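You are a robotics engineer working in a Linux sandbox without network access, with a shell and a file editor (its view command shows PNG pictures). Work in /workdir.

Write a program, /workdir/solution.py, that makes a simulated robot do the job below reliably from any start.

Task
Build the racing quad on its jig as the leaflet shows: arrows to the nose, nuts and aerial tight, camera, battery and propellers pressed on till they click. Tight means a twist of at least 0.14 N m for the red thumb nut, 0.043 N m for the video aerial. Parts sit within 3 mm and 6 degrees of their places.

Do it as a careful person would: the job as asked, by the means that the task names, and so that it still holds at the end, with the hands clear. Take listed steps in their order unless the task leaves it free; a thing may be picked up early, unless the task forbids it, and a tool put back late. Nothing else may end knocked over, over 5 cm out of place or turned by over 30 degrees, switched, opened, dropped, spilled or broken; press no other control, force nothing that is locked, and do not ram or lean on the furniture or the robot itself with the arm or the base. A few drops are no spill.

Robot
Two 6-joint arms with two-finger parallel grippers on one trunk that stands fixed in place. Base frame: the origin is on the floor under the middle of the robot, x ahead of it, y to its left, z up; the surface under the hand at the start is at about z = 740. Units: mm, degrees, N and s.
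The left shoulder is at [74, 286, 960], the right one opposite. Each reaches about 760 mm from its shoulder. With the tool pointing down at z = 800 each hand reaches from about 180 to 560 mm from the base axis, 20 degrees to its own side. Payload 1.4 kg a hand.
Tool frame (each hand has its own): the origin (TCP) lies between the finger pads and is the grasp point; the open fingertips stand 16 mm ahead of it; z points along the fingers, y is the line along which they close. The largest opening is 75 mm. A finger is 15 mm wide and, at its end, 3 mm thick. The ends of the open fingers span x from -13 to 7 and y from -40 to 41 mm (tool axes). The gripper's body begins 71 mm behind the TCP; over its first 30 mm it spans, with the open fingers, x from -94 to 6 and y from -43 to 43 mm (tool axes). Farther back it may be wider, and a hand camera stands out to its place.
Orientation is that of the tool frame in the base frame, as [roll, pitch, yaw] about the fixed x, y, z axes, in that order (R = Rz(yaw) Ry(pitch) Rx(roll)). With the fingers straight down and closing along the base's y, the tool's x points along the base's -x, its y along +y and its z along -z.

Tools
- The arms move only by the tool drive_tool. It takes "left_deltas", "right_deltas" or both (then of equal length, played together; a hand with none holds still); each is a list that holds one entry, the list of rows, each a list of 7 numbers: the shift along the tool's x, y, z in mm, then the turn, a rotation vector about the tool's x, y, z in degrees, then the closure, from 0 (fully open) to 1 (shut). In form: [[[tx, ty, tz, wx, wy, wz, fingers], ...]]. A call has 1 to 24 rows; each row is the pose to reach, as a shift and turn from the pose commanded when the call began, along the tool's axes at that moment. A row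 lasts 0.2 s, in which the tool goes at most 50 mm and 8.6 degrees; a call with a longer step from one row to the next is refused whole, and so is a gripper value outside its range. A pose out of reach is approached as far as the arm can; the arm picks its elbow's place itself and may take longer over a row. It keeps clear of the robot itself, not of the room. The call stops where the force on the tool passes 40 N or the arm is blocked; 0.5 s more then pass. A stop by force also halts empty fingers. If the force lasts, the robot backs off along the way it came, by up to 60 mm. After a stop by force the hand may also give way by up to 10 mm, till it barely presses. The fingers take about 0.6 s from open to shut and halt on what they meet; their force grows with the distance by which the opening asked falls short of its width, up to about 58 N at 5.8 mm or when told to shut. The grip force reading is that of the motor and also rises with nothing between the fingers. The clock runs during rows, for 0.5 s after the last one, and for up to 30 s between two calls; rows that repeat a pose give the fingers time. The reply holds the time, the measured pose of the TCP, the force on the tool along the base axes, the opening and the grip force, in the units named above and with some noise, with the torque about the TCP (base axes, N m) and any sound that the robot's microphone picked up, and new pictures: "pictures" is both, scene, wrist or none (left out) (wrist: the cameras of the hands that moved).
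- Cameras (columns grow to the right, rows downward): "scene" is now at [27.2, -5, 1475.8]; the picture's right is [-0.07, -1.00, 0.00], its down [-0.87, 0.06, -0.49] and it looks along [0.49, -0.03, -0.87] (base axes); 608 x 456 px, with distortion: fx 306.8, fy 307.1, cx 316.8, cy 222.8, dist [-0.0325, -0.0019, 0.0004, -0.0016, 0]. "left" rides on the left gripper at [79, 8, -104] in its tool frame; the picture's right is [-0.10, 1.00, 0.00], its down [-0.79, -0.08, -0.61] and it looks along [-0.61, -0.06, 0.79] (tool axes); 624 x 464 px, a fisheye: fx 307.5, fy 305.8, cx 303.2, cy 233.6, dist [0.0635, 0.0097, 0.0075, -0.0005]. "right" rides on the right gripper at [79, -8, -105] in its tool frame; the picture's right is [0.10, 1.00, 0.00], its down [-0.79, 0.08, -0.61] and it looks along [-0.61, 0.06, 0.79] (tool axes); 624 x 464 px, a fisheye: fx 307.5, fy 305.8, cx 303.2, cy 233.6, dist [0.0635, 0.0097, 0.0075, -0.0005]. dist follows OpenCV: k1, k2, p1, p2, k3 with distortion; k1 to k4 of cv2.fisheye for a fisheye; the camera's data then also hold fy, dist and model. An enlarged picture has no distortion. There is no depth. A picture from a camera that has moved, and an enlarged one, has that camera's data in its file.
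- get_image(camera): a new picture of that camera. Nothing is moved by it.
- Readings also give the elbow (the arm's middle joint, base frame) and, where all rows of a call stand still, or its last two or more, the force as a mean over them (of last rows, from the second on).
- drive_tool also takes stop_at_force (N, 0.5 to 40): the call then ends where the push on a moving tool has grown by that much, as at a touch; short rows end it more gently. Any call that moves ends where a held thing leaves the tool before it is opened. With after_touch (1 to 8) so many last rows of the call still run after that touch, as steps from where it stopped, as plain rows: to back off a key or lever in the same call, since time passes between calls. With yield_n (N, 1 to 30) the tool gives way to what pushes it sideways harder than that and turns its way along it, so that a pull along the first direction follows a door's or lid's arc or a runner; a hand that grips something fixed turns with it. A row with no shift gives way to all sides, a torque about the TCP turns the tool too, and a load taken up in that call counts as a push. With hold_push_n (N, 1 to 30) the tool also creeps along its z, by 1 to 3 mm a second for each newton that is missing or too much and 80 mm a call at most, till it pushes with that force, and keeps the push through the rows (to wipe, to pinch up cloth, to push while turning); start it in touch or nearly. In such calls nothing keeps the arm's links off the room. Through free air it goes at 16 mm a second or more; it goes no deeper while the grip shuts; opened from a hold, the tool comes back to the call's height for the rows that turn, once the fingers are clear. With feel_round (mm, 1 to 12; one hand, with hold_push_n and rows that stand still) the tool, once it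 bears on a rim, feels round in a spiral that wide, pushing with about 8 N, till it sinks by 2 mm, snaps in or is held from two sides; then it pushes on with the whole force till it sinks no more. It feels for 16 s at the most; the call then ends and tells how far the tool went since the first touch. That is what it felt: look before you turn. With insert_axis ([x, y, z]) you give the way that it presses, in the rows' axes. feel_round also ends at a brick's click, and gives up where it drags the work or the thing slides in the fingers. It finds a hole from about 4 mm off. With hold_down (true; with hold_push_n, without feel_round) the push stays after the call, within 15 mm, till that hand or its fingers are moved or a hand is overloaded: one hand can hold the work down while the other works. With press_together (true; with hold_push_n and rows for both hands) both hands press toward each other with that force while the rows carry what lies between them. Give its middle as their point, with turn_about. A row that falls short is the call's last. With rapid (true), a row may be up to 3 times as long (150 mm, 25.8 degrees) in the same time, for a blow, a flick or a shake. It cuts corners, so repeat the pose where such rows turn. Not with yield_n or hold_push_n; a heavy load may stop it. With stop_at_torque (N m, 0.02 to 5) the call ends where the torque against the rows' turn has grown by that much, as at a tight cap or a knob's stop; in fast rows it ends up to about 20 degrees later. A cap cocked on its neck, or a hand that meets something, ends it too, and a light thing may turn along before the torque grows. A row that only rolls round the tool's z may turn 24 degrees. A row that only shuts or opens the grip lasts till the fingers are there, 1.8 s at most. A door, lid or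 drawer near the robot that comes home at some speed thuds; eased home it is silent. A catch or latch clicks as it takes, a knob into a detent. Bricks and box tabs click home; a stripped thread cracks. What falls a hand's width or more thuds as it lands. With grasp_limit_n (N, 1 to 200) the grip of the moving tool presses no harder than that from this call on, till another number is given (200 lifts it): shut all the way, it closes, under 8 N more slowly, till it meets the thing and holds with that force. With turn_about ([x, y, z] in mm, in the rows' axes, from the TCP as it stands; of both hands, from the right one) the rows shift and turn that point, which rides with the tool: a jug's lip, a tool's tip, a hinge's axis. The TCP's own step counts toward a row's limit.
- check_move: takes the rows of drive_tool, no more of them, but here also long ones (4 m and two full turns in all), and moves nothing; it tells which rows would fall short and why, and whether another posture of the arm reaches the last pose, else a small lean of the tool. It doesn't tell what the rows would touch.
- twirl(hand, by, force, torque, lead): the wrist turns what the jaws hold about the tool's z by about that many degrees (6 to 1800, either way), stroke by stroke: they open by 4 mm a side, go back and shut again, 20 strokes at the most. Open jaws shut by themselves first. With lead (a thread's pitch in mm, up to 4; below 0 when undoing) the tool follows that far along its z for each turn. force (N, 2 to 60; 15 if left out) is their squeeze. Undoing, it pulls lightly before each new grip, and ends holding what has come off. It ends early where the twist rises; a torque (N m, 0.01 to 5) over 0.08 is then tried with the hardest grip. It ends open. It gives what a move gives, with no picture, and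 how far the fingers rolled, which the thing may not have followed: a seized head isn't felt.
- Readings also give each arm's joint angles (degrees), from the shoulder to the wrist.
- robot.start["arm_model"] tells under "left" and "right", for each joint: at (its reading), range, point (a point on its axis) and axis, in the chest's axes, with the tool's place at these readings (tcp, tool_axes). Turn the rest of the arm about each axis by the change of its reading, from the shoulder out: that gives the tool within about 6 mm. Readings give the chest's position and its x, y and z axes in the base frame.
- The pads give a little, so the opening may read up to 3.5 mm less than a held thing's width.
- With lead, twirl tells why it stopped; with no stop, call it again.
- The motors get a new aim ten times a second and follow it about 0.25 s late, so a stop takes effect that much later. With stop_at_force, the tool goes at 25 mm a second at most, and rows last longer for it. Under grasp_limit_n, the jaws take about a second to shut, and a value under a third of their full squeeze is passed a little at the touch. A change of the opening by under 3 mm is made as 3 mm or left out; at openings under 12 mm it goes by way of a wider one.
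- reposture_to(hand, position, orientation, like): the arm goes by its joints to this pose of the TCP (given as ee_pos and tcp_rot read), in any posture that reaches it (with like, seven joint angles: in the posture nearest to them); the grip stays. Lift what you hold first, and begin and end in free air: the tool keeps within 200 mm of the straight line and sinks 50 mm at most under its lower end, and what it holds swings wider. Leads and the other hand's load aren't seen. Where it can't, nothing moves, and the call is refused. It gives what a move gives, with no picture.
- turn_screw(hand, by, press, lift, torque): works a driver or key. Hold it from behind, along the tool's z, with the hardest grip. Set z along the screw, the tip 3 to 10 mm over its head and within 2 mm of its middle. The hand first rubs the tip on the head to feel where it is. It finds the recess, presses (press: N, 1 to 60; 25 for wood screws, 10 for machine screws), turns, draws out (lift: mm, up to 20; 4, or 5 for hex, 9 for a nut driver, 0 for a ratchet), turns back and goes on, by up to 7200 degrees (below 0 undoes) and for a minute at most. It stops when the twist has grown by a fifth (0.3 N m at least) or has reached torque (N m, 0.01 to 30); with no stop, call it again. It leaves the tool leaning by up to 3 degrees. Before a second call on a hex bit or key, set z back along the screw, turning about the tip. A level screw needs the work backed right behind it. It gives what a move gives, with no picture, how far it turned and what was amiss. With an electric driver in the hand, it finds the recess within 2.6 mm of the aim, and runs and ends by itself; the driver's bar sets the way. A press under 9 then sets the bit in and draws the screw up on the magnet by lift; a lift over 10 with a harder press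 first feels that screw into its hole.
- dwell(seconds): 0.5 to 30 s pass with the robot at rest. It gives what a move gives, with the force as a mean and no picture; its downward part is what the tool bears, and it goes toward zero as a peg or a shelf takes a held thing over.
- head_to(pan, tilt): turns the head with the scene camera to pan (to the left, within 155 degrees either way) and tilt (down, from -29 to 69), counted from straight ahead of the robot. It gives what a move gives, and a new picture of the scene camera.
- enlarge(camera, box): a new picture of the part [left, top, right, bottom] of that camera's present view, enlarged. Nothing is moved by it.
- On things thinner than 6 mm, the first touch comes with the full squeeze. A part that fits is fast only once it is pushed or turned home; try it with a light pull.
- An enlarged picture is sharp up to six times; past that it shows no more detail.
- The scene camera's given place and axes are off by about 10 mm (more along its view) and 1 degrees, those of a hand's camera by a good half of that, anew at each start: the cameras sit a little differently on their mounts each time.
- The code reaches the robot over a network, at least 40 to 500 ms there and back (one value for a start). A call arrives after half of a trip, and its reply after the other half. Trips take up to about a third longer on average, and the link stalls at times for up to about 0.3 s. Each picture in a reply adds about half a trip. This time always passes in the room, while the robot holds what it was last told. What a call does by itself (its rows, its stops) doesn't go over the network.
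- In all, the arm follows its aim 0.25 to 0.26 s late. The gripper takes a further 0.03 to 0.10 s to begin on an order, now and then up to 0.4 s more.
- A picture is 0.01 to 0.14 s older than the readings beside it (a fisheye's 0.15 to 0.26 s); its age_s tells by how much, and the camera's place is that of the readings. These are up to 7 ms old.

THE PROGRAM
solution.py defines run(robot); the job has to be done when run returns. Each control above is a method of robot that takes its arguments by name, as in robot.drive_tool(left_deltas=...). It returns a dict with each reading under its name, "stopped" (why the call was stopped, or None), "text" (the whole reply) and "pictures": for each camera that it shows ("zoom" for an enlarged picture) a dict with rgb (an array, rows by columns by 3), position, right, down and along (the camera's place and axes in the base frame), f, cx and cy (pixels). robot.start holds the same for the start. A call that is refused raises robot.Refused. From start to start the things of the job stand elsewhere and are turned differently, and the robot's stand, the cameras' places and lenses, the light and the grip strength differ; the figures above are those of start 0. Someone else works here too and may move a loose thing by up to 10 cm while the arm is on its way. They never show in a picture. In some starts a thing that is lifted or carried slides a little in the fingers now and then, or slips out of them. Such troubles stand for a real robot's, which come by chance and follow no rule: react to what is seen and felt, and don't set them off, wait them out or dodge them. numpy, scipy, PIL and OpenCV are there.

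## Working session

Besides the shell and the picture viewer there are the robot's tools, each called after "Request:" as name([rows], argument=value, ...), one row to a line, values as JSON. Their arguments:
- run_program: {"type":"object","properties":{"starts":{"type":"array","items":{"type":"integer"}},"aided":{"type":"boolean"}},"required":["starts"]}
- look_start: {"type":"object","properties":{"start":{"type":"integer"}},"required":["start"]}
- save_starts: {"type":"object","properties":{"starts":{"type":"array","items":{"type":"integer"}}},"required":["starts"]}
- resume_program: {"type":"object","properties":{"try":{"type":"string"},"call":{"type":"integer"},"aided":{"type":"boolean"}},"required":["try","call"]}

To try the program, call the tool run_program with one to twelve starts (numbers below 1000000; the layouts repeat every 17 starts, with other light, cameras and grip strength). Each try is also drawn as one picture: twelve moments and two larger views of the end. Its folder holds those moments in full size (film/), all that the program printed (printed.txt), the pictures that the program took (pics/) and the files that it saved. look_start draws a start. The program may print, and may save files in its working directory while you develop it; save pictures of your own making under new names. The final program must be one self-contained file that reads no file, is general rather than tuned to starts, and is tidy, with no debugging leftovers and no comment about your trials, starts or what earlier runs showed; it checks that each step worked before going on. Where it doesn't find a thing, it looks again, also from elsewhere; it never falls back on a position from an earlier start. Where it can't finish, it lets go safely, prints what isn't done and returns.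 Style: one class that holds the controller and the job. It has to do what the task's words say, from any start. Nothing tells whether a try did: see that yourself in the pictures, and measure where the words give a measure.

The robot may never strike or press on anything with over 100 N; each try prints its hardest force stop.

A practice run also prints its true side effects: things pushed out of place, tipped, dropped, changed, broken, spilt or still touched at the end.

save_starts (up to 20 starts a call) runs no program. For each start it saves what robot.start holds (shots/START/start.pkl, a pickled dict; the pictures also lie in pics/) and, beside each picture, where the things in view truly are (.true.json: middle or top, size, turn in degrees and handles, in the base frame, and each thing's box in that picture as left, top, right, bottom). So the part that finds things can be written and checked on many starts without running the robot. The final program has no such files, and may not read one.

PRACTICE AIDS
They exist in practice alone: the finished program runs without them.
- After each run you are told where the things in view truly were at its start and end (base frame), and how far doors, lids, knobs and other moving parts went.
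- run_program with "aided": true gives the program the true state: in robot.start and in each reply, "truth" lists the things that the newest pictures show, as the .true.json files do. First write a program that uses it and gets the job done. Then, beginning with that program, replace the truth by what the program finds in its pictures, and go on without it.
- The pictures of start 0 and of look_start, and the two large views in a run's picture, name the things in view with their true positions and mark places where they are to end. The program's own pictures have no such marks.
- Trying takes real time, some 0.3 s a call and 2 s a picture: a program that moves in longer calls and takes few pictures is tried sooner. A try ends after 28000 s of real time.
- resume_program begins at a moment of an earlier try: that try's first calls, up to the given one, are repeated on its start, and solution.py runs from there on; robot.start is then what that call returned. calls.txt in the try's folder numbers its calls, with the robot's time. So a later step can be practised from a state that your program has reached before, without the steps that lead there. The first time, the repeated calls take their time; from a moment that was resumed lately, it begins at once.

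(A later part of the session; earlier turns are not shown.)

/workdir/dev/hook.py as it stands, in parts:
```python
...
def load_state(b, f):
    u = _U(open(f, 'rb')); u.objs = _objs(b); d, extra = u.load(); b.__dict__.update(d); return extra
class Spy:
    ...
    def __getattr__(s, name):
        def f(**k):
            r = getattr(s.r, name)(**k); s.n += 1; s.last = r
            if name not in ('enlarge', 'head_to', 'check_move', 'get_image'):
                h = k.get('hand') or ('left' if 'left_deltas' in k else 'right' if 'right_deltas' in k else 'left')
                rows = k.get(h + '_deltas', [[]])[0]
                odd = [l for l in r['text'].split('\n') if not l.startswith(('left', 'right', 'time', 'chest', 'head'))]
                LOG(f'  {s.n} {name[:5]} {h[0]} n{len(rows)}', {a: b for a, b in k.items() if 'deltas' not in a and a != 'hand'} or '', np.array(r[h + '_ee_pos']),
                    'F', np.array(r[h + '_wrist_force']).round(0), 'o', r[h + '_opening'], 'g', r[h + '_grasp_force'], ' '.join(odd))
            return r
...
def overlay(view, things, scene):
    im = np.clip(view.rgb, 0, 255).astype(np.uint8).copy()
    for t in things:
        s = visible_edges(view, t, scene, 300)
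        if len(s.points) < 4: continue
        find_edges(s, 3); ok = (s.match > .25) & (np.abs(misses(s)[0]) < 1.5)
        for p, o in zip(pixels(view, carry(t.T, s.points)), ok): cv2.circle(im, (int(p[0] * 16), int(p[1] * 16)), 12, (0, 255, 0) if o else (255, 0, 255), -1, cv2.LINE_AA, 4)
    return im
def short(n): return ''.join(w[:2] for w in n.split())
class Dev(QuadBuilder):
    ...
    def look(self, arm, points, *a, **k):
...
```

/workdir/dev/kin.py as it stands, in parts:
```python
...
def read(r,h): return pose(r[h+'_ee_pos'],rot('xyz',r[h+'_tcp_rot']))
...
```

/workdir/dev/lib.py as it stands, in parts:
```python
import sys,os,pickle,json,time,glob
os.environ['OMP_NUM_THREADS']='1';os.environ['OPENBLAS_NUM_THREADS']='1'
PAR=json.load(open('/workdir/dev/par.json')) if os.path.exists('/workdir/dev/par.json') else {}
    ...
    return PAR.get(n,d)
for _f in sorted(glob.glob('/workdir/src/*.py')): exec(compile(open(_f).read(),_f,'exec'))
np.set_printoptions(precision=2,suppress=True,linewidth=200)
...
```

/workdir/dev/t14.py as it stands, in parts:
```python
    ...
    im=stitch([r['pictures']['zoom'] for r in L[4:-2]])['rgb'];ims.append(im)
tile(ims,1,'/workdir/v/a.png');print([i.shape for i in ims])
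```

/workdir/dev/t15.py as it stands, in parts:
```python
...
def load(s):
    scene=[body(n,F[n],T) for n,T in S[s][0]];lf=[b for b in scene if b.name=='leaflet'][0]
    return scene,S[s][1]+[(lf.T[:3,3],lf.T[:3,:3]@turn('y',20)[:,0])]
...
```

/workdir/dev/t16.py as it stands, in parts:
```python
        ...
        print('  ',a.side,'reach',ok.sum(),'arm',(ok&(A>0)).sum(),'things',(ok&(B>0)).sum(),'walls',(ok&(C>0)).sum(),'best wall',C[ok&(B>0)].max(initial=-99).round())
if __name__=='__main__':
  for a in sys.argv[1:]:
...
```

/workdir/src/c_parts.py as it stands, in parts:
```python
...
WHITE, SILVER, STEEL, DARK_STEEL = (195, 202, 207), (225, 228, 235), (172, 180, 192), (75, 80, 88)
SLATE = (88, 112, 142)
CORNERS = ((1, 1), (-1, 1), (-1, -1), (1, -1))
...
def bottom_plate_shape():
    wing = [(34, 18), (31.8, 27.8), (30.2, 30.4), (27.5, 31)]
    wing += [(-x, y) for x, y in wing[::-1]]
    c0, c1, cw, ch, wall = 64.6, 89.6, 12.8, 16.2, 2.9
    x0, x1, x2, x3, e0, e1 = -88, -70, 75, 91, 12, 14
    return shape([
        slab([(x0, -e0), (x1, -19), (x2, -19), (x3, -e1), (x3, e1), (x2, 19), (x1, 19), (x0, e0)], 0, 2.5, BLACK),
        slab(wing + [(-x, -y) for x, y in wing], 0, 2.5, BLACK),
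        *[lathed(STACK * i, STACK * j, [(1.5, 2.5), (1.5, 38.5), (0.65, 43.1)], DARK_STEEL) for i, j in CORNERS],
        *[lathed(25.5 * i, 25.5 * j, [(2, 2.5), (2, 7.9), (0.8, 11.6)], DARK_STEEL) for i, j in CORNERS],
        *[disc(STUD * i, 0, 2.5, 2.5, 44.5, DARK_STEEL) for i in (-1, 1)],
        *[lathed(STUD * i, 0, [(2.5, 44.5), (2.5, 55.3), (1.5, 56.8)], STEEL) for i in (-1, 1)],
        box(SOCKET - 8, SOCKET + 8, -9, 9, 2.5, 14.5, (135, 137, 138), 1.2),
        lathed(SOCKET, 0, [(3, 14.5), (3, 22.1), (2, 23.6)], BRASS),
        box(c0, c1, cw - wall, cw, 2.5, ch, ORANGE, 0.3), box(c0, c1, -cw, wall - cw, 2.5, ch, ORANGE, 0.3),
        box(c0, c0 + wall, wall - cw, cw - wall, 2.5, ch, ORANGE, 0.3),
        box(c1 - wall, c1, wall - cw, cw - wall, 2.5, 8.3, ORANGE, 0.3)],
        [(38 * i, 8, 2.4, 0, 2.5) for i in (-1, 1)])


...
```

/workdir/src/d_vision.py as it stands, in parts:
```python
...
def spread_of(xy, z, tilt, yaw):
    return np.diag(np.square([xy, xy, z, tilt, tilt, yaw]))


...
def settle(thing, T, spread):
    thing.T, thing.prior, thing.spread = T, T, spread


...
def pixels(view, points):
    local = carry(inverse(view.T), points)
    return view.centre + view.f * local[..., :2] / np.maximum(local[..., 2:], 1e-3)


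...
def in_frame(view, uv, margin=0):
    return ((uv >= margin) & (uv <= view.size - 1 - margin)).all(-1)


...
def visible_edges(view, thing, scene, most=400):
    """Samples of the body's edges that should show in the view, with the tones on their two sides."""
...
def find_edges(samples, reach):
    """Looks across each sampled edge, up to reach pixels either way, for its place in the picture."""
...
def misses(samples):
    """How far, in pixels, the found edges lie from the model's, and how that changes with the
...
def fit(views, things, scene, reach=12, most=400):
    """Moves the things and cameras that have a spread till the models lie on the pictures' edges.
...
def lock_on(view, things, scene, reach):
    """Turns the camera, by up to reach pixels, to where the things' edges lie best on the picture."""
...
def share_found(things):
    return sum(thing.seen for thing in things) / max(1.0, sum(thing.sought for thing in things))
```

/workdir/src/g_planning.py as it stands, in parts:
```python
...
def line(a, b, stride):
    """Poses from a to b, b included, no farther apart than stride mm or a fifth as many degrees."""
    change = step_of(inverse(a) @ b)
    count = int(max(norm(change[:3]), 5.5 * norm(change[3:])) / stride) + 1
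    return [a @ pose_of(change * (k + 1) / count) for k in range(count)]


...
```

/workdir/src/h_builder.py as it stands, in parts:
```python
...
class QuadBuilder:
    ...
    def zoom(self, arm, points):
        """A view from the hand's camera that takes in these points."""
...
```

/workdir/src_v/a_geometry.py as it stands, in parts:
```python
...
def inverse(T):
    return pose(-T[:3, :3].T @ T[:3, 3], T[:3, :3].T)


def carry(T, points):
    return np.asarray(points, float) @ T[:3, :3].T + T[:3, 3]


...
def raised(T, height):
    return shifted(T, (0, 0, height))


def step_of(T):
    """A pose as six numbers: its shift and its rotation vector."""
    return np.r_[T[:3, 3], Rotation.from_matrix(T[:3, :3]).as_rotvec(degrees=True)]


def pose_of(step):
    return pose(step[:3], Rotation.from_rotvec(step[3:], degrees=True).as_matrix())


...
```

```bash
cd /workdir && for s in 1 10 4 0; do echo $s; cat runs/011_start$s/out.txt; done
```

```text
1
v3.5h24   [ 0.3 -1.2  3.2] [0.88 0.28 2.27 0.03 0.23 0.05]
v3.5h42   [-0.6 -0.9 -0.3] [1.46 0.38 2.24 0.08 0.27 0.03]
v7h35     [ 0.5 -1.1  1.6] [1.27 1.33 2.15 0.07 0.21 0.06]
v12h48    [-0.1 -2.3 -1.5] [1.04 0.77 2.79 0.07 0.31 0.05]
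v7h35r+   [-0.8 -1.5 -3.9] [1.71 0.61 4.49 0.07 0.43 0.  ]
v7h35r-   [ 0.6 -1.6  4.1] [0.87 0.66 0.83 0.05 0.12 0.  ]
v2h30     [-0.3 -1.2  1.6] [0.76 0.8  1.9  0.07 0.2  0.03]
d8        [-0.7 -0.6 -1.3] [0.74 0.39 1.35 0.04 0.16 0.  ]
d12z      [-1.5 -0.5 -2.3] [1.19 0.59 2.51 0.03 0.34 0.04]
d8h20     [-0.8 -0.7 -0.7] [1.07 0.3  2.18 0.05 0.26 0.04]
d8h40     [-0.4 -0.2  1.7] [0.68 0.68 0.79 0.05 0.11 0.06]
10
v3.5h24   [-1.8 -2.2 -3.7] [0.53 0.5  1.08 0.06 0.12 0.04]
v3.5h42   [-2.  -1.4 -5. ] [0.82 0.25 1.3  0.08 0.12 0.05]
v7h35     [-0.5 -1.6 -4.8] [2.23 0.41 4.51 0.33 0.59 0.15]
v12h48    [-13.3  -8.   39.5] [ 7.29  1.84 18.97  1.33  2.31  0.54]
v7h35r+   [-10.3 -10.9  67.9] [1.31 0.7  5.03 0.19 0.24 0.09]
v7h35r-   [-25.1 -18.5 103.4] [ 5.63  3.85 16.56  0.41  0.62  0.24]
v2h30     [-35.7 -26.5 142.2] [1.27 1.47 7.27 0.41 0.74 0.3 ]
d8        [-33.6 -29.7 147.4] [10.81  1.52  4.95  1.34  2.18  0.49]
d12z      [-17.9 -32.  137. ] [ 4.55  0.96 13.53  1.24  1.99  0.54]
d8h20     [-27.2 -31.2 142.5] [2.92 0.47 2.28 0.48 0.73 0.19]
d8h40     [-37.5 -30.1 146.2] [0.98 0.65 3.82 0.19 0.3  0.07]
4
v3.5h24   [-0.2 -0.1  2.9] [0.66 0.53 1.56 0.15 0.1  0.04]
v3.5h42   [-0.6 -0.1  3.1] [0.68 0.18 0.61 0.08 0.05 0.  ]
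v7h35     [ 0.1 -0.5  3.6] [0.99 0.23 1.67 0.17 0.1  0.04]
v12h48    [ 0.  -0.5  3.5] [0.94 0.39 1.25 0.13 0.07 0.05]
v7h35r+   [-0.5  0.   0.7] [0.4  0.28 0.73 0.07 0.05 0.  ]
v7h35r-   [ 0.4 -0.3  3.8] [0.82 0.55 0.91 0.05 0.05 0.05]
v2h30     [ 0.1 -0.1  3.6] [0.52 0.36 0.91 0.12 0.07 0.  ]
d8        [-0.6  1.1 -1. ] [0.45 0.29 0.42 0.11 0.08 0.05]
d12z      [-1.   1.1 -0.8] [0.44 0.14 0.78 0.09 0.07 0.05]
d8h20     [-0.3  1.   2.3] [0.49 0.51 0.8  0.1  0.05 0.05]
d8h40     [0.2 0.9 3.5] [0.18 0.48 0.49 0.07 0.04 0.05]
0
v3.5h24   [ 0.7 -1.   3.3] [0.38 0.2  0.67 0.   0.06 0.  ]
v3.5h42   [ 0.8 -0.6  3. ] [0.45 0.38 0.45 0.   0.05 0.  ]
v7h35     [ 0.8 -1.   2.7] [0.44 0.39 0.2  0.   0.04 0.04]
v12h48    [ 0.5 -1.5  2.4] [0.47 0.51 0.64 0.   0.   0.04]
v7h35r+   [ 1.1 -1.1  3.1] [0.3  0.47 0.41 0.   0.07 0.04]
v7h35r-   [ 1.1 -1.1  2.7] [0.3  0.55 0.49 0.   0.04 0.04]
v2h30     [ 0.8 -1.   2.7] [0.36 0.37 0.36 0.   0.07 0.04]
d8        [ 0.3 -0.6 -0.6] [0.63 0.27 0.58 0.   0.11 0.06]
d12z      [-0.8 -0.5 -1.4] [0.66 0.42 0.61 0.   0.16 0.05]
d8h20     [ 0.3 -0.5  2.6] [0.55 0.21 0.7  0.   0.12 0.  ]
d8h40     [ 0.6 -0.5  3.1] [0.59 0.35 0.56 0.   0.07 0.05]
```

```bash
cd /workdir && sed -n 14,24p runs/011_start10/log.txt | sed 's/  */ /g' | cut -c1-330; echo; sed -n 4,15p runs/011_start1/log.txt | sed 's/  */ /g' | cut -c1-230
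```

```text
 14 drive l n15 [509.2 -18.1 846.7] F [-0. 0. 0.] o 74.9 g 0.0 
 15 drive l n15 [509.9 -15.2 849.2] F [ 1. -2. -0.] o 74.9 g 0.1 
 16 drive l n8 [507. -16.9 841.7] F [ 2. -2. -1.] o 74.9 g 0.0 
 17 drive l n8 [507.9 -16.6 852.1] F [ 3. -2. 0.] o 74.9 g 0.1 
 18 drive l n8 [510. -17. 847.2] F [ 3. -3. 1.] o 74.9 g 0.0 
 19 drive l n8 [509.8 -17.1 847.6] F [ 3. -4. 1.] o 74.9 g 0.1 
 20 drive l n8 [510.3 -16.7 853.3] F [ 2. -2. 0.] o 74.9 g 0.1 
 21 drive l n8 [506.8 -15. 840.5] F [ 2. -1. -1.] o 74.9 g 0.1 
 22 drive l n7 [507.4 -21.9 900. ] F [-2. 1. -1.] o 74.9 g 0.1 
 23 drive l n7 [493.7 -11.2 856.5] F [-6. 6. -3.] o 74.9 g 0.1 
 24 drive l n7 [488.9 -10.5 878.8] F [-1. 1. -2.] o 74.9 g 0.0 

 4 drive l n10 [543. -37.2 851.7] F [ 1. -0. 0.] o 74.9 g 0.0 
 5 drive l n10 [545.6 -41.2 853.2] F [ 0. -0. 1.] o 74.9 g 0.0 
 6 drive l n10 [542.9 -39.1 848.9] F [-1. 0. 0.] o 74.9 g 0.0 
 7 drive l n10 [541.6 -39. 855.4] F [ 1. -0. 0.] o 74.9 g 0.1 
 8 drive l n10 [542.2 -38.5 853.1] F [ 1. -1. 1.] o 74.9 g 0.1 
 9 drive l n10 [542.2 -41.2 851.5] F [ 4. -3. 0.] o 74.9 g 0.1 
 10 drive l n15 [541.6 -40.1 854.1] F [0. 0. 0.] o 74.9 g 0.2 
 11 drive l n15 [540.9 -39.2 852.9] F [ 0. -1. -1.] o 74.9 g 0.1 
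 12 drive l n15 [544.8 -37.7 849.3] F [ 1. 0. -0.] o 74.9 g 0.2 
 13 drive l n15 [543.3 -42. 856.9] F [ 1. -1. -0.] o 74.9 g 0.1 
 14 drive l n15 [541.2 -39.4 847.9] F [ 1. -0. 1.] o 74.9 g 0.0 
 15 drive l n15 [542.1 -37.1 851.1] F [-3. 2. 0.] o 74.9 g 0.0 
```

```bash
cd /workdir && sed -n 20,25p runs/011_start10/calls.txt | cut -c1-400; sed -n 24,32p runs/011_start10/log.txt | sed 's/  */ /g' | cut -c1-330
```

```text
20 56.1 s drive_tool
21 58.2 s drive_tool
22 59.2 s drive_tool
23 60.0 s drive_tool
24 60.9 s drive_tool
25 61.6 s drive_tool
 24 drive l n7 [488.9 -10.5 878.8] F [-1. 1. -2.] o 74.9 g 0.0 
 25 drive l n7 [490.2 -11.3 883.1] F [ 1. 0. -2.] o 74.9 g 0.0 
 26 drive l n7 [495.4 -16.4 911.7] F [-0. 2. -1.] o 74.9 g 0.0 
 27 drive l n7 [495.5 -16.9 911.1] F [0. 1. 0.] o 74.9 g 0.0 
 28 drive l n8 [497. -17.8 914.1] F [ 0. 1. -1.] o 74.9 g 0.1 
 29 drive l n8 [495.9 -18. 914.5] F [ 0. -0. -1.] o 74.9 g 0.1 
 30 drive l n8 [496.6 -17.8 917.9] F [0. 0. 0.] o 74.9 g 0.1 
 31 drive l n8 [495.5 -18.6 919.3] F [ 0. -0. 0.] o 74.9 g 0.1 
 32 drive l n8 [495.6 -18.6 921.1] F [-0. 0. -1.] o 74.9 g 0.0 
```

```bash
cd /workdir && echo "" > dev/extra.py && sed -i "s/r\[h + '_grasp_force'\], ' '.join(odd))/r[h + '_grasp_force'], r['stopped'] or '', ' '.join(odd))/" dev/hook.py && cat runs/010_start12/pics/029_zoom.json | head -c 600; cat > dev/rp.py <<'E'
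# replay of saved looks
import sys,os,glob
os.environ['OMP_NUM_THREADS']='1';os.environ['OPENBLAS_NUM_THREADS']='1'
for _f in sorted(glob.glob('/workdir/src/*.py'))+['/workdir/dev/hook.py']: exec(compile(open(_f).read(),_f,'exec'))
def LOG(*a): print(' '.join(' '.join(map(str,a)).split()))
def picture(run,n):
    f=f'/workdir/runs/{run}/pics/{n:03d}_zoom';p=json.load(open(f+'.json'));p={k:np.array(v) if isinstance(v,list) else v for k,v in p.items()};p['rgb']=cv2.imread(f+'.png')[...,::-1].copy();return p
class Rob:
    Refused=KeyError
    def __init__(s,run): s.run=run;s.start=pickle.load(open(f'/workdir/runs/{run}/start.pkl','rb'))
    def enlarge(s,**k): return dict(pictures=dict(zoom=picture(s.run,s.n)))
_B={}
def builder(run,n):
    if 'b' not in _B: _B['b']=Dev(Spy(Rob(run)))
    b=_B['b'];b.robot.r=Rob(run);b.robot.r.n=n;b.robot.n=n-1
    side,points,a,k=load_state(b,f'/workdir/runs/{run}/look{n}.pkl');arm=[x for x in b.arms if x.side==side][0]
    for t in b.scene:
        t.__dict__.setdefault('sought',0)
    return b,arm,points,a,k
def looks(run): return sorted(int(f.split('look')[-1][:-4]) for f in glob.glob(f'/workdir/runs/{run}/look*.pkl'))
def replay(run,n):
    b,arm,points,a,k=builder(run,n)
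    try: v=b.look(arm,points,*a,**k)
    except Trouble as e: print('TROUBLE',e);v=None
    return b,arm,v
os.chdir('/workdir/v')
if __name__=='__main__':
    for n in map(int,sys.argv[2:]) if sys.argv[2:] else looks(sys.argv[1]): replay(sys.argv[1],n)
E
python dev/rp.py 010_start12 29; python dev/rp.py 010_start0 40; python - <<'E'
import cv2
a=cv2.imread('/workdir/v/ov29.jpg');b=cv2.imread('/workdir/runs/010_start12/pics/029_zoom.png')
cv2.imwrite('/workdir/v/a.png',cv2.resize(cv2.hconcat([a[60:490,180:440],b[60:490,180:440]]),None,fx=2.4,fy=2.4,interpolation=cv2.INTER_CUBIC))
E
```

```text
cat: runs/010_start12/pics/029_zoom.json: No such file or directory
Traceback (most recent call last):
  File "/workdir/dev/rp.py", line 28, in <module>
    for n in map(int,sys.argv[2:]) if sys.argv[2:] else looks(sys.argv[1]): replay(sys.argv[1],n)
                                                                            ~~~~~~^^^^^^^^^^^^^^^
  File "/workdir/dev/rp.py", line 23, in replay
    try: v=b.look(arm,points,*a,**k)
           ~~~~~~^^^^^^^^^^^^^^^^^^^
  File "/workdir/dev/hook.py", line 46, in look
    try: return super().look(arm, points, *a, **k)
                ~~~~~~~~~~~~^^^^^^^^^^^^^^^^^^^^^^
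  File "/workdir/src/h_builder.py", line 193, in look
    view = self.zoom(arm, points)
  File "/workdir/dev/hook.py", line 57, in zoom
    self._view = super().zoom(arm, points); return self._view
                 ~~~~~~~~~~~~^^^^^^^^^^^^^
  File "/workdir/src/h_builder.py", line 169, in zoom
    picture = self.enlarged(arm.side, middle - half, middle + half)
  File "/workdir/dev/hook.py", line 42, in enlarged
    p = super().enlarged(camera, low, high); self._pic = p; return p
  File "/workdir/src/h_builder.py", line 115, in enlarged
    return self.robot.enlarge(camera=camera, box=[int(v) for v in (*low, *high)])["pictures"]["zoom"]
           ~~~~~~~~~~~~~~~~~~^^^^^^^^^^^^^^^^^^^^^^^^^^^^^^^^^^^^^^^^^^^^^^^^^^^^
  File "/workdir/dev/hook.py", line 22, in f
    r = getattr(s.r, name)(**k); s.n += 1; s.last = r
  File "/workdir/dev/rp.py", line 11, in enlarge
    def enlarge(s,**k): return dict(pictures=dict(zoom=picture(s.run,s.n)))
                                                       ~~~~~~~^^^^^^^^^^^
  File "/workdir/dev/rp.py", line 7, in picture
    f=f'/workdir/runs/{run}/pics/{n:03d}_zoom';p=json.load(open(f+'.json'));p={k:np.array(v) if isinstance(v,list) else v for k,v in p.items()};p['rgb']=cv2.imread(f+'.png')[...,::-1].copy();return p
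                                                           ~~~~^^^^^^^^^^^
FileNotFoundError: [Errno 2] No such file or directory: '/workdir/runs/010_start12/pics/029_zoom.json'
Traceback (most recent call last):
  File "/workdir/dev/rp.py", line 28, in <module>
    for n in map(int,sys.argv[2:]) if sys.argv[2:] else looks(sys.argv[1]): replay(sys.argv[1],n)
                                                                            ~~~~~~^^^^^^^^^^^^^^^
  File "/workdir/dev/rp.py", line 23, in replay
    try: v=b.look(arm,points,*a,**k)
           ~~~~~~^^^^^^^^^^^^^^^^^^^
  File "/workdir/dev/hook.py", line 46, in look
    try: return super().look(arm, points, *a, **k)
                ~~~~~~~~~~~~^^^^^^^^^^^^^^^^^^^^^^
  File "/workdir/src/h_builder.py", line 193, in look
    view = self.zoom(arm, points)
  File "/workdir/dev/hook.py", line 57, in zoom
    self._view = super().zoom(arm, points); return self._view
                 ~~~~~~~~~~~~^^^^^^^^^^^^^
  File "/workdir/src/h_builder.py", line 169, in zoom
    picture = self.enlarged(arm.side, middle - half, middle + half)
  File "/workdir/dev/hook.py", line 42, in enlarged
    p = super().enlarged(camera, low, high); self._pic = p; return p
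  File "/workdir/src/h_builder.py", line 115, in enlarged
    return self.robot.enlarge(camera=camera, box=[int(v) for v in (*low, *high)])["pictures"]["zoom"]
           ~~~~~~~~~~~~~~~~~~^^^^^^^^^^^^^^^^^^^^^^^^^^^^^^^^^^^^^^^^^^^^^^^^^^^^
  File "/workdir/dev/hook.py", line 22, in f
    r = getattr(s.r, name)(**k); s.n += 1; s.last = r
  File "/workdir/dev/rp.py", line 11, in enlarge
    def enlarge(s,**k): return dict(pictures=dict(zoom=picture(s.run,s.n)))
                                                       ~~~~~~~^^^^^^^^^^^
  File "/workdir/dev/rp.py", line 7, in picture
    f=f'/workdir/runs/{run}/pics/{n:03d}_zoom';p=json.load(open(f+'.json'));p={k:np.array(v) if isinstance(v,list) else v for k,v in p.items()};p['rgb']=cv2.imread(f+'.png')[...,::-1].copy();return p
                                                           ~~~~^^^^^^^^^^^
FileNotFoundError: [Errno 2] No such file or directory: '/workdir/runs/010_start0/pics/040_zoom.json'
[ WARN:0@0.006] global loadsave.cpp:275 findDecoder imread_('/workdir/v/ov29.jpg'): can't open/read file: check file path/integrity
[ WARN:0@0.006] global loadsave.cpp:275 findDecoder imread_('/workdir/runs/010_start12/pics/029_zoom.png'): can't open/read file: check file path/integrity
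Traceback (most recent call last):
  File "<stdin>", line 3, in <module>
TypeError: 'NoneType' object is not subscriptable
```

```bash
cd /workdir && ls runs/010_start12/pics | grep json | tr '\n' ' '; echo; sed -n 26,31p runs/010_start12/calls.txt; cat runs/010_start12/pics/$(ls runs/010_start12/pics | grep json | tail -1); du -sh runs; df -h . | tail -1
```

```text
000_left.json 000_right.json 000_scene.json 003_scene.json 004_zoom.json 005_zoom.json 006_zoom.json 007_zoom.json 008_zoom.json 009_zoom.json 010_zoom.json 011_zoom.json 012_zoom.json 013_zoom.json 014_zoom.json 015_zoom.json 018_zoom.json 021_zoom.json 022_zoom.json 026_zoom.json 028_zoom.json 034_zoom.json 
26 34.7 s drive_tool
27 39.5 s drive_tool
28 41.6 s drive_tool
29 41.7 s enlarge
{"position": [288.6, -53.4, 924.1], "right": [0.9967, -0.0821, 0.0013], "down": [-0.0535, -0.6374, 0.7687], "along": [-0.0623, -0.7661, -0.6396], "f": 402.9, "cx": 336.9, "cy": 421.8, "age_s": 0.171}903M	runs
/dev/vda        252G  3.1G   79G   4% /
```

```bash
cd /workdir && python - <<'E'
s=open('dev/rp.py').read()
s=s.replace("    f=f'/workdir/runs/{run}/pics/{n:03d}_zoom';","    C=[l.split() for l in open(f'/workdir/runs/{run}/calls.txt')];k=sum(c[3].startswith('enlarge') and int(c[0])>n for c in C if c[0].isdigit())\n    f=sorted(glob.glob(f'/workdir/runs/{run}/pics/*_zoom.json'))[-1-k][:-5];")
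open('dev/rp.py','w').write(s)
E
python dev/rp.py 010_start12 29 2>&1 | tail -3; python dev/rp.py 010_start0 40 2>&1 | tail -3; python - <<'E'
import cv2
a=cv2.imread('/workdir/v/ov29.jpg');b=cv2.imread('/workdir/v/ov40.jpg')
cv2.imwrite('/workdir/v/a.png',cv2.resize(cv2.hconcat([a[60:490,180:440],b[60:490,60:560]]),None,fx=2.4,fy=2.4,interpolation=cv2.INTER_CUBIC))
E
```

```text
29 LOOK f403 0.2s tip [ 5.86 -1.84 -5.62 -0.11 0.72 0.13] tr0.75 topl0.79 bopl0.27 rebo0.64 blbo0.62 yebo0.64 nu0.81 nu0.79
40 LOOK f458 0.2s tip [-0.06 -0.27 0.08 0.05 -0.01 -0.01] ji0.87 bopl0.50 puar0.84 blbo0.86 ba1.00 grip [-0.04 0.06 0.02 0.05 -0.06 0. ]
```

View /workdir/v/a.png

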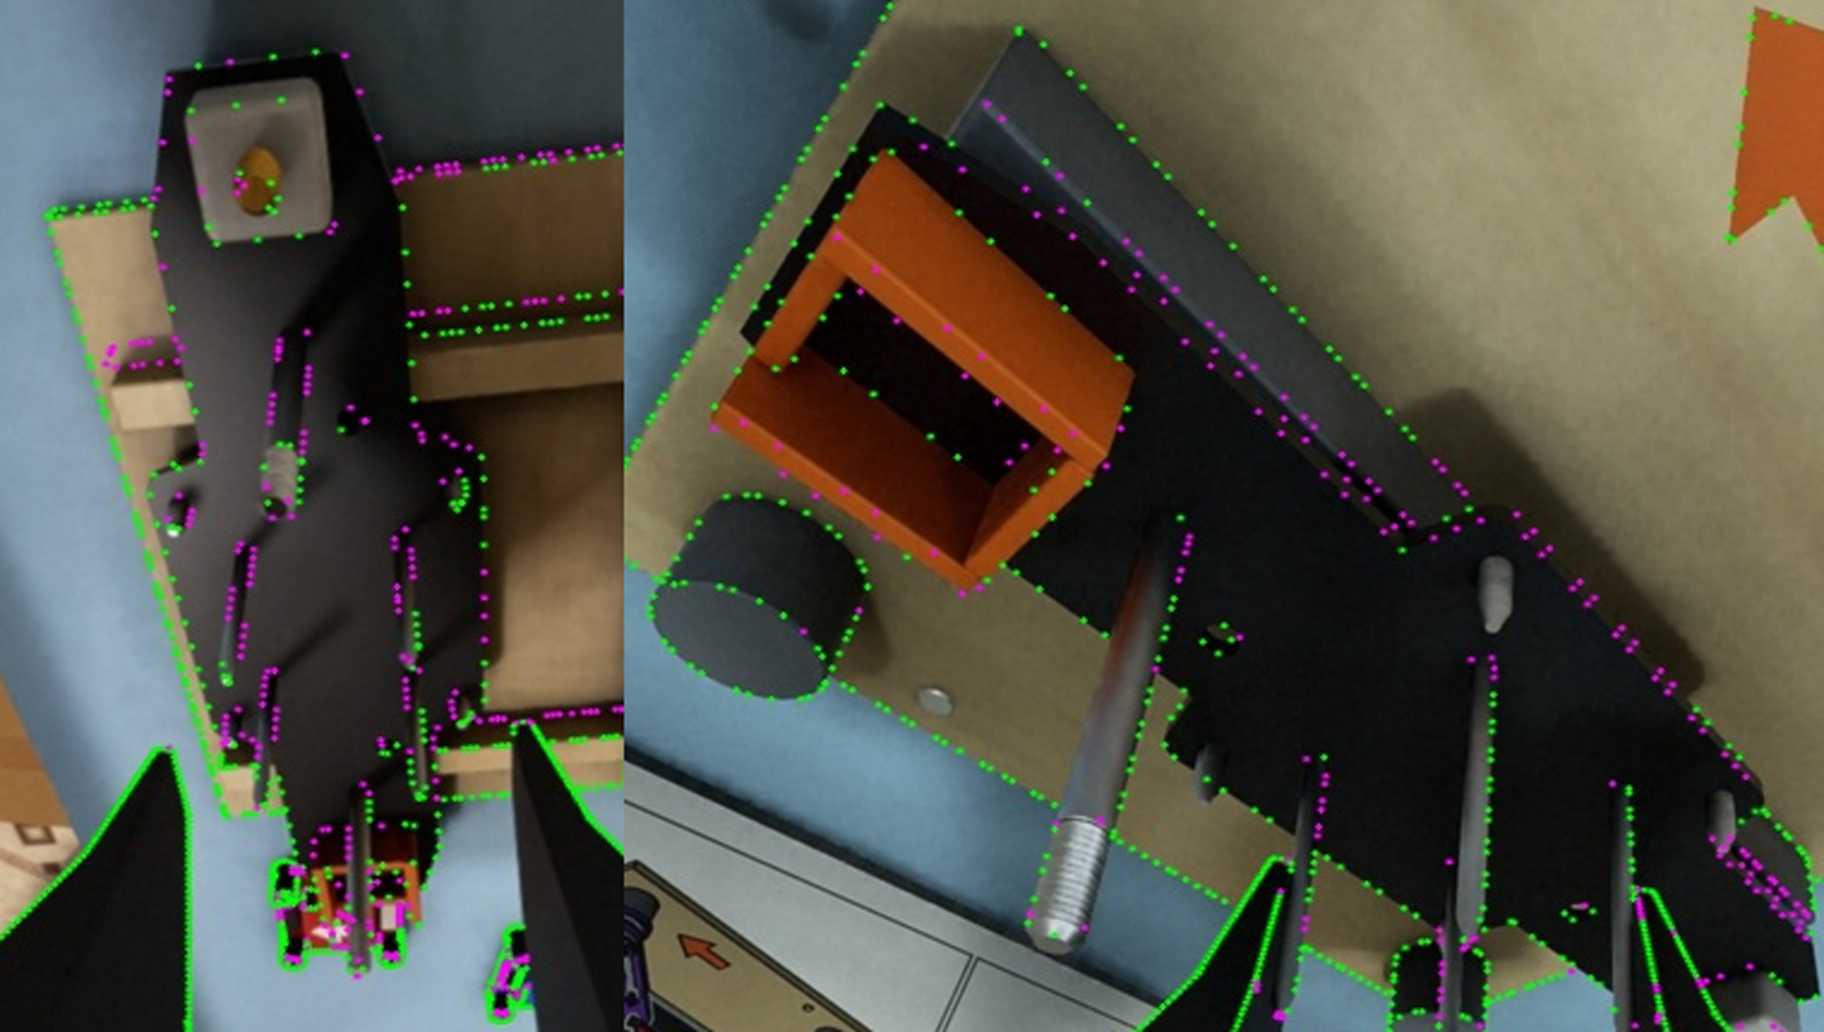

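```bash
cd /workdir && cat > /tmp/d.py <<'E'
exec(open('/workdir/dev/rp.py').read().split("if __name__")[0])
b,arm,points,a,k=builder('010_start12',29)
view=b.zoom(arm,points);others=b.scene
things=[t for t in others if in_frame(view,pixels(view,carry(t.T,t.form.edges[::20,:3]))).any()]
print(np.sqrt(np.diag(view.spread)),arm.errors.reshape(5,6))
for dz in (0,4,-4,8):
  for reach in (10,20):
    view.T=raised(view.prior,dz)
    for t in things:t.T=t.prior
    lock_on(view,things,others,50)
    o=[]
    for it in range(4):
        fit([view],things,others,reach if it<2 else 8,250);o.append(round(share_found(things),2))
    print(dz,reach,o,view.T[:3,3]-view.prior[:3,3],[(short(t.name),round(t.score,2)) for t in things][:3],[step_of(inverse(t.prior)@t.T)[[0,1,2,5]] for t in things][:3])
cv2.imwrite('a.png',cv2.resize(overlay(view,things,others),None,fx=2,fy=2)[...,::-1])
E
python /tmp/d.py | sed 's/np.float64//g; s/array//g'
```

```text
[4.54 3.29 2.79 0.58 0.49 0.51] [[-8.16 -2.57 -0.38  0.02 -0.06 -0.27]
 [-0.59 -0.58  0.61 -0.    1.09  0.36]
 [-0.   -0.19  0.08 -0.02 -0.37 -0.15]
 [-0.01 -0.01 -0.    0.   -0.02 -0.01]
 [ 0.08 -0.01 -0.01 -0.31  0.22 -0.01]]
0 10 [(0.64), (0.64), (0.64), (0.64)] [ 5.75 -2.98 -4.34] [('tr', (0.76)), ('topl', (0.79)), ('bopl', (0.3))] [([ 0.53,  0.78,  0.04, -0.04]), ([0.19, 0.17, 0.  , 0.  ]), ([ 0.1 ,  2.37, -0.  , -2.41])]
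0 20 [(0.68), (0.68), (0.69), (0.69)] [ 5.75 -2.93 -4.4 ] [('tr', (0.77)), ('topl', (0.79)), ('bopl', (0.51))] [([ 0.56,  0.65,  0.02, -0.09]), ([ 0.18,  0.07,  0.01, -0.03]), ([-0.03, -0.28,  0.  ,  0.12])]
4 10 [(0.64), (0.68), (0.69), (0.69)] [ 5.75 -2.93 -4.4 ] [('tr', (0.77)), ('topl', (0.79)), ('bopl', (0.51))] [([ 0.56,  0.65,  0.02, -0.09]), ([ 0.18,  0.07,  0.01, -0.03]), ([-0.04, -0.27,  0.  ,  0.12])]
4 20 [(0.68), (0.68), (0.69), (0.69)] [ 5.75 -2.93 -4.4 ] [('tr', (0.77)), ('topl', (0.79)), ('bopl', (0.51))] [([ 0.56,  0.65,  0.02, -0.09]), ([ 0.18,  0.07,  0.01, -0.03]), ([-0.04, -0.27,  0.  ,  0.12])]
-4 10 [(0.68), (0.69), (0.69), (0.69)] [ 5.75 -2.93 -4.4 ] [('tr', (0.77)), ('topl', (0.79)), ('bopl', (0.51))] [([ 0.56,  0.65,  0.02, -0.09]), ([ 0.18,  0.07,  0.01, -0.03]), ([-0.03, -0.27,  0.  ,  0.12])]
-4 20 [(0.68), (0.68), (0.69), (0.69)] [ 5.75 -2.93 -4.4 ] [('tr', (0.77)), ('topl', (0.79)), ('bopl', (0.51))] [([ 0.56,  0.65,  0.02, -0.09]), ([ 0.18,  0.07,  0.01, -0.03]), ([-0.04, -0.27,  0.  ,  0.12])]
8 10 [(0.65), (0.68), (0.69), (0.69)] [ 5.75 -2.93 -4.4 ] [('tr', (0.77)), ('topl', (0.79)), ('bopl', (0.51))] [([ 0.56,  0.65,  0.02, -0.09]), ([ 0.18,  0.07,  0.01, -0.03]), ([-0.04, -0.27,  0.  ,  0.12])]
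8 20 [(0.68), (0.68), (0.69), (0.69)] [ 5.75 -2.93 -4.4 ] [('tr', (0.77)), ('topl', (0.79)), ('bopl', (0.51))] [([ 0.56,  0.65,  0.02, -0.09]), ([ 0.18,  0.07,  0.01, -0.03]), ([-0.04, -0.27,  0.  ,  0.12])]
```

```bash
cd /workdir && python - <<'E'
def sub(p,a,b):
    s=open(p).read();assert a in s,(p,a);open(p,'w').write(s.replace(a,b))
sub('src/c_parts.py','(0.65, 43.1)], DARK_STEEL)','(0.65, 43.1)], PIN)')
sub('src/c_parts.py','(0.8, 11.6)], DARK_STEEL)','(0.8, 11.6)], PIN)')
sub('src/c_parts.py','2.5, 44.5, DARK_STEEL)','2.5, 44.5, PIN)')
sub('src/c_parts.py','SLATE = (88, 112, 142)','SLATE, PIN = (88, 112, 142), (48, 51, 56)')
E
cat > /tmp/d.py <<'E'
exec(open('/workdir/dev/rp.py').read().split("if __name__")[0])
def resid(view,things,scene,sc=2):
    im=cv2.resize((np.clip(view.rgb/255,0,1)**.6*255).astype('u1'),None,fx=sc,fy=sc,interpolation=cv2.INTER_CUBIC)
    for t in things:
        s=visible_edges(view,t,scene,500)
        if len(s.points)<4: continue
        find_edges(s,5);m=misses(s)[0];uv=(pixels(view,carry(t.T,s.points))+.5)*sc-.5
        for p,n,d,k in zip(uv,s.normal,m,s.match):
            q=p+n*d*sc*6
            if k>.25: cv2.line(im,tuple((p*16).astype(int)),tuple((q*16).astype(int)),(0,255,0),1,cv2.LINE_AA,4)
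            cv2.circle(im,tuple((p*16).astype(int)),20,(255,255,0) if k>.25 else (255,0,255),-1,cv2.LINE_AA,4)
    return im
ims=[]
for run,n in (('010_start0',40),('010_start0',64)):
    b,arm,v=replay(run,n);ims.append(resid(v,b.scene,b.scene,1.6))
cv2.imwrite('a.png',cv2.hconcat(ims)[...,::-1])
E
python /tmp/d.py; sed -n '/^def resid/,/return im/p' /tmp/d.py > /tmp/r.py; python - <<'E'
s=open('/workdir/dev/rp.py').read();s=s.replace("os.chdir(",open('/tmp/r.py').read()+"os.chdir(");open('/workdir/dev/rp.py','w').write(s)
E
```

```text
40 LOOK f458 0.2s tip [-0.06 -0.27 0.08 0.05 -0.01 -0.01] ji0.87 bopl0.51 puar0.84 blbo0.86 ba1.00 grip [-0.04 0.03 0.1 0.08 -0.09 -0.03]
64 LOOK f519 0.3s tip [ 0.41 0.06 -0.01 -0.06 -0. 0.04] ji0.94 tr0.68 ra0.98 topl0.68 bopl0.59 grar0.66 ae0.74 nu0.82 sl0.82 grip [-0. 0.24 0.29 0.06 0.14 0.14]
```

View /workdir/v/a.png

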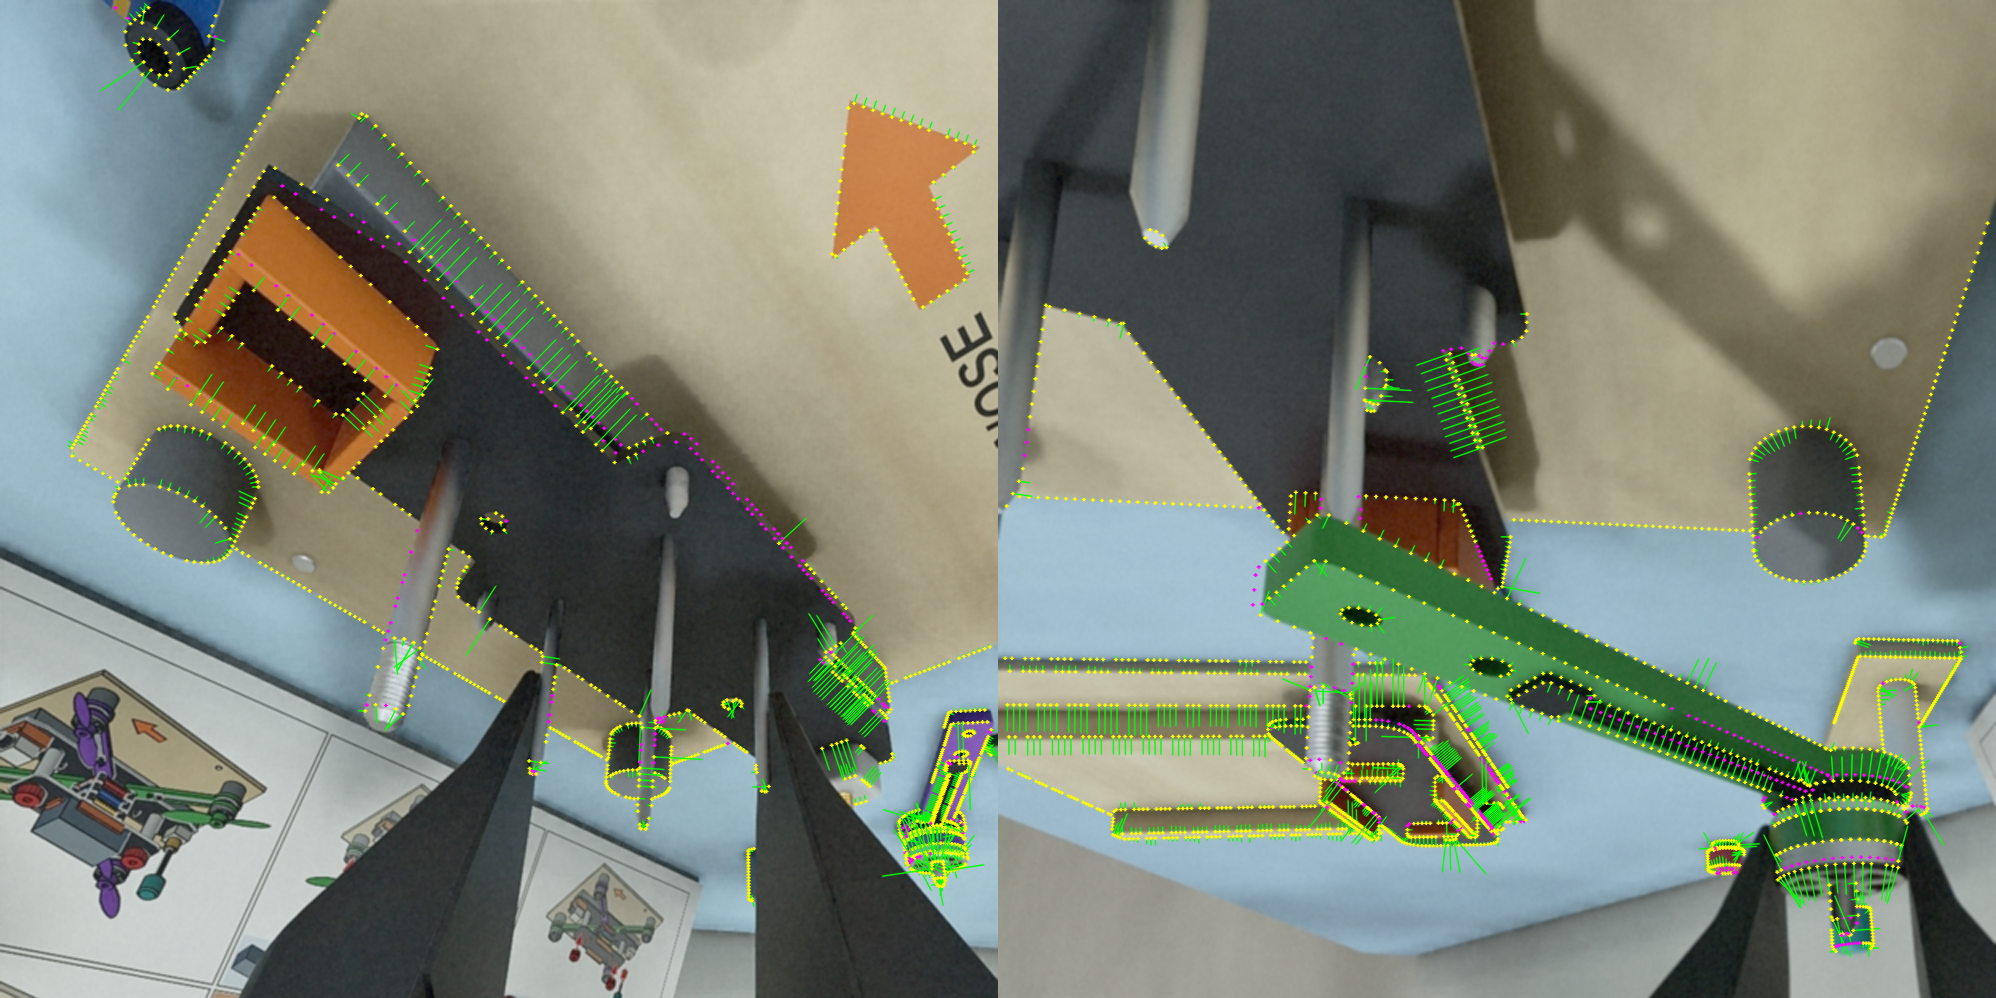

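```bash
cd /workdir && cat > /tmp/d.py <<'E'
exec(open('/workdir/dev/rp.py').read().split("if __name__")[0])
b,arm,v=replay('010_start0',40);p=arm.held;T0=p.T;v.spread=None;v.riders=v.riders[:1];others=[t for t in b.scene if t is not p];rng=np.random.default_rng(0);res=[]
hand=v.T@inverse(arm.mount)
for k in range(14):
    settle(p,T0,spread_of(3,3,3,3));p.T=T0@pose_of(rng.normal(0,1,6)*[1,1,1,1.5,1.5,1]*(k>0))
    fit([v],[p],others,14);fit([v],[p],others,5);res.append((p.score,p.T));print(round(p.score,2),step_of(inverse(T0)@p.T))
p.T=max(res,key=lambda r:r[0])[1]
cv2.imwrite('a.png',resid(v,[p],b.scene,2.2)[...,::-1])
E
python /tmp/d.py
```

```text
40 LOOK f458 0.2s tip [-0.06 -0.27 0.08 0.05 -0.01 -0.01] ji0.87 bopl0.51 puar0.84 blbo0.86 ba1.00 grip [-0.04 0.03 0.1 0.08 -0.09 -0.03]
0.53 [-0.07  0.03 -0.1   0.17  0.11  0.09]
0.53 [-0.07  0.03 -0.1   0.17  0.11  0.09]
0.53 [-0.07  0.03 -0.1   0.17  0.11  0.09]
0.53 [-0.07  0.03 -0.1   0.17  0.11  0.09]
0.53 [-0.07  0.03 -0.1   0.17  0.11  0.09]
0.54 [-0.06  0.06 -0.14  0.17  0.07  0.09]
0.53 [-0.07  0.03 -0.1   0.17  0.11  0.09]
0.53 [-0.07  0.03 -0.1   0.17  0.11  0.09]
0.53 [-0.07  0.03 -0.1   0.17  0.11  0.09]
0.53 [-0.07  0.04 -0.1   0.17  0.11  0.09]
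0.54 [-0.06  0.06 -0.14  0.17  0.07  0.09]
0.53 [-0.07  0.03 -0.1   0.17  0.11  0.09]
0.54 [-0.07  0.05 -0.11  0.15  0.1   0.09]
0.53 [-0.07  0.04 -0.11  0.17  0.11  0.09]
```

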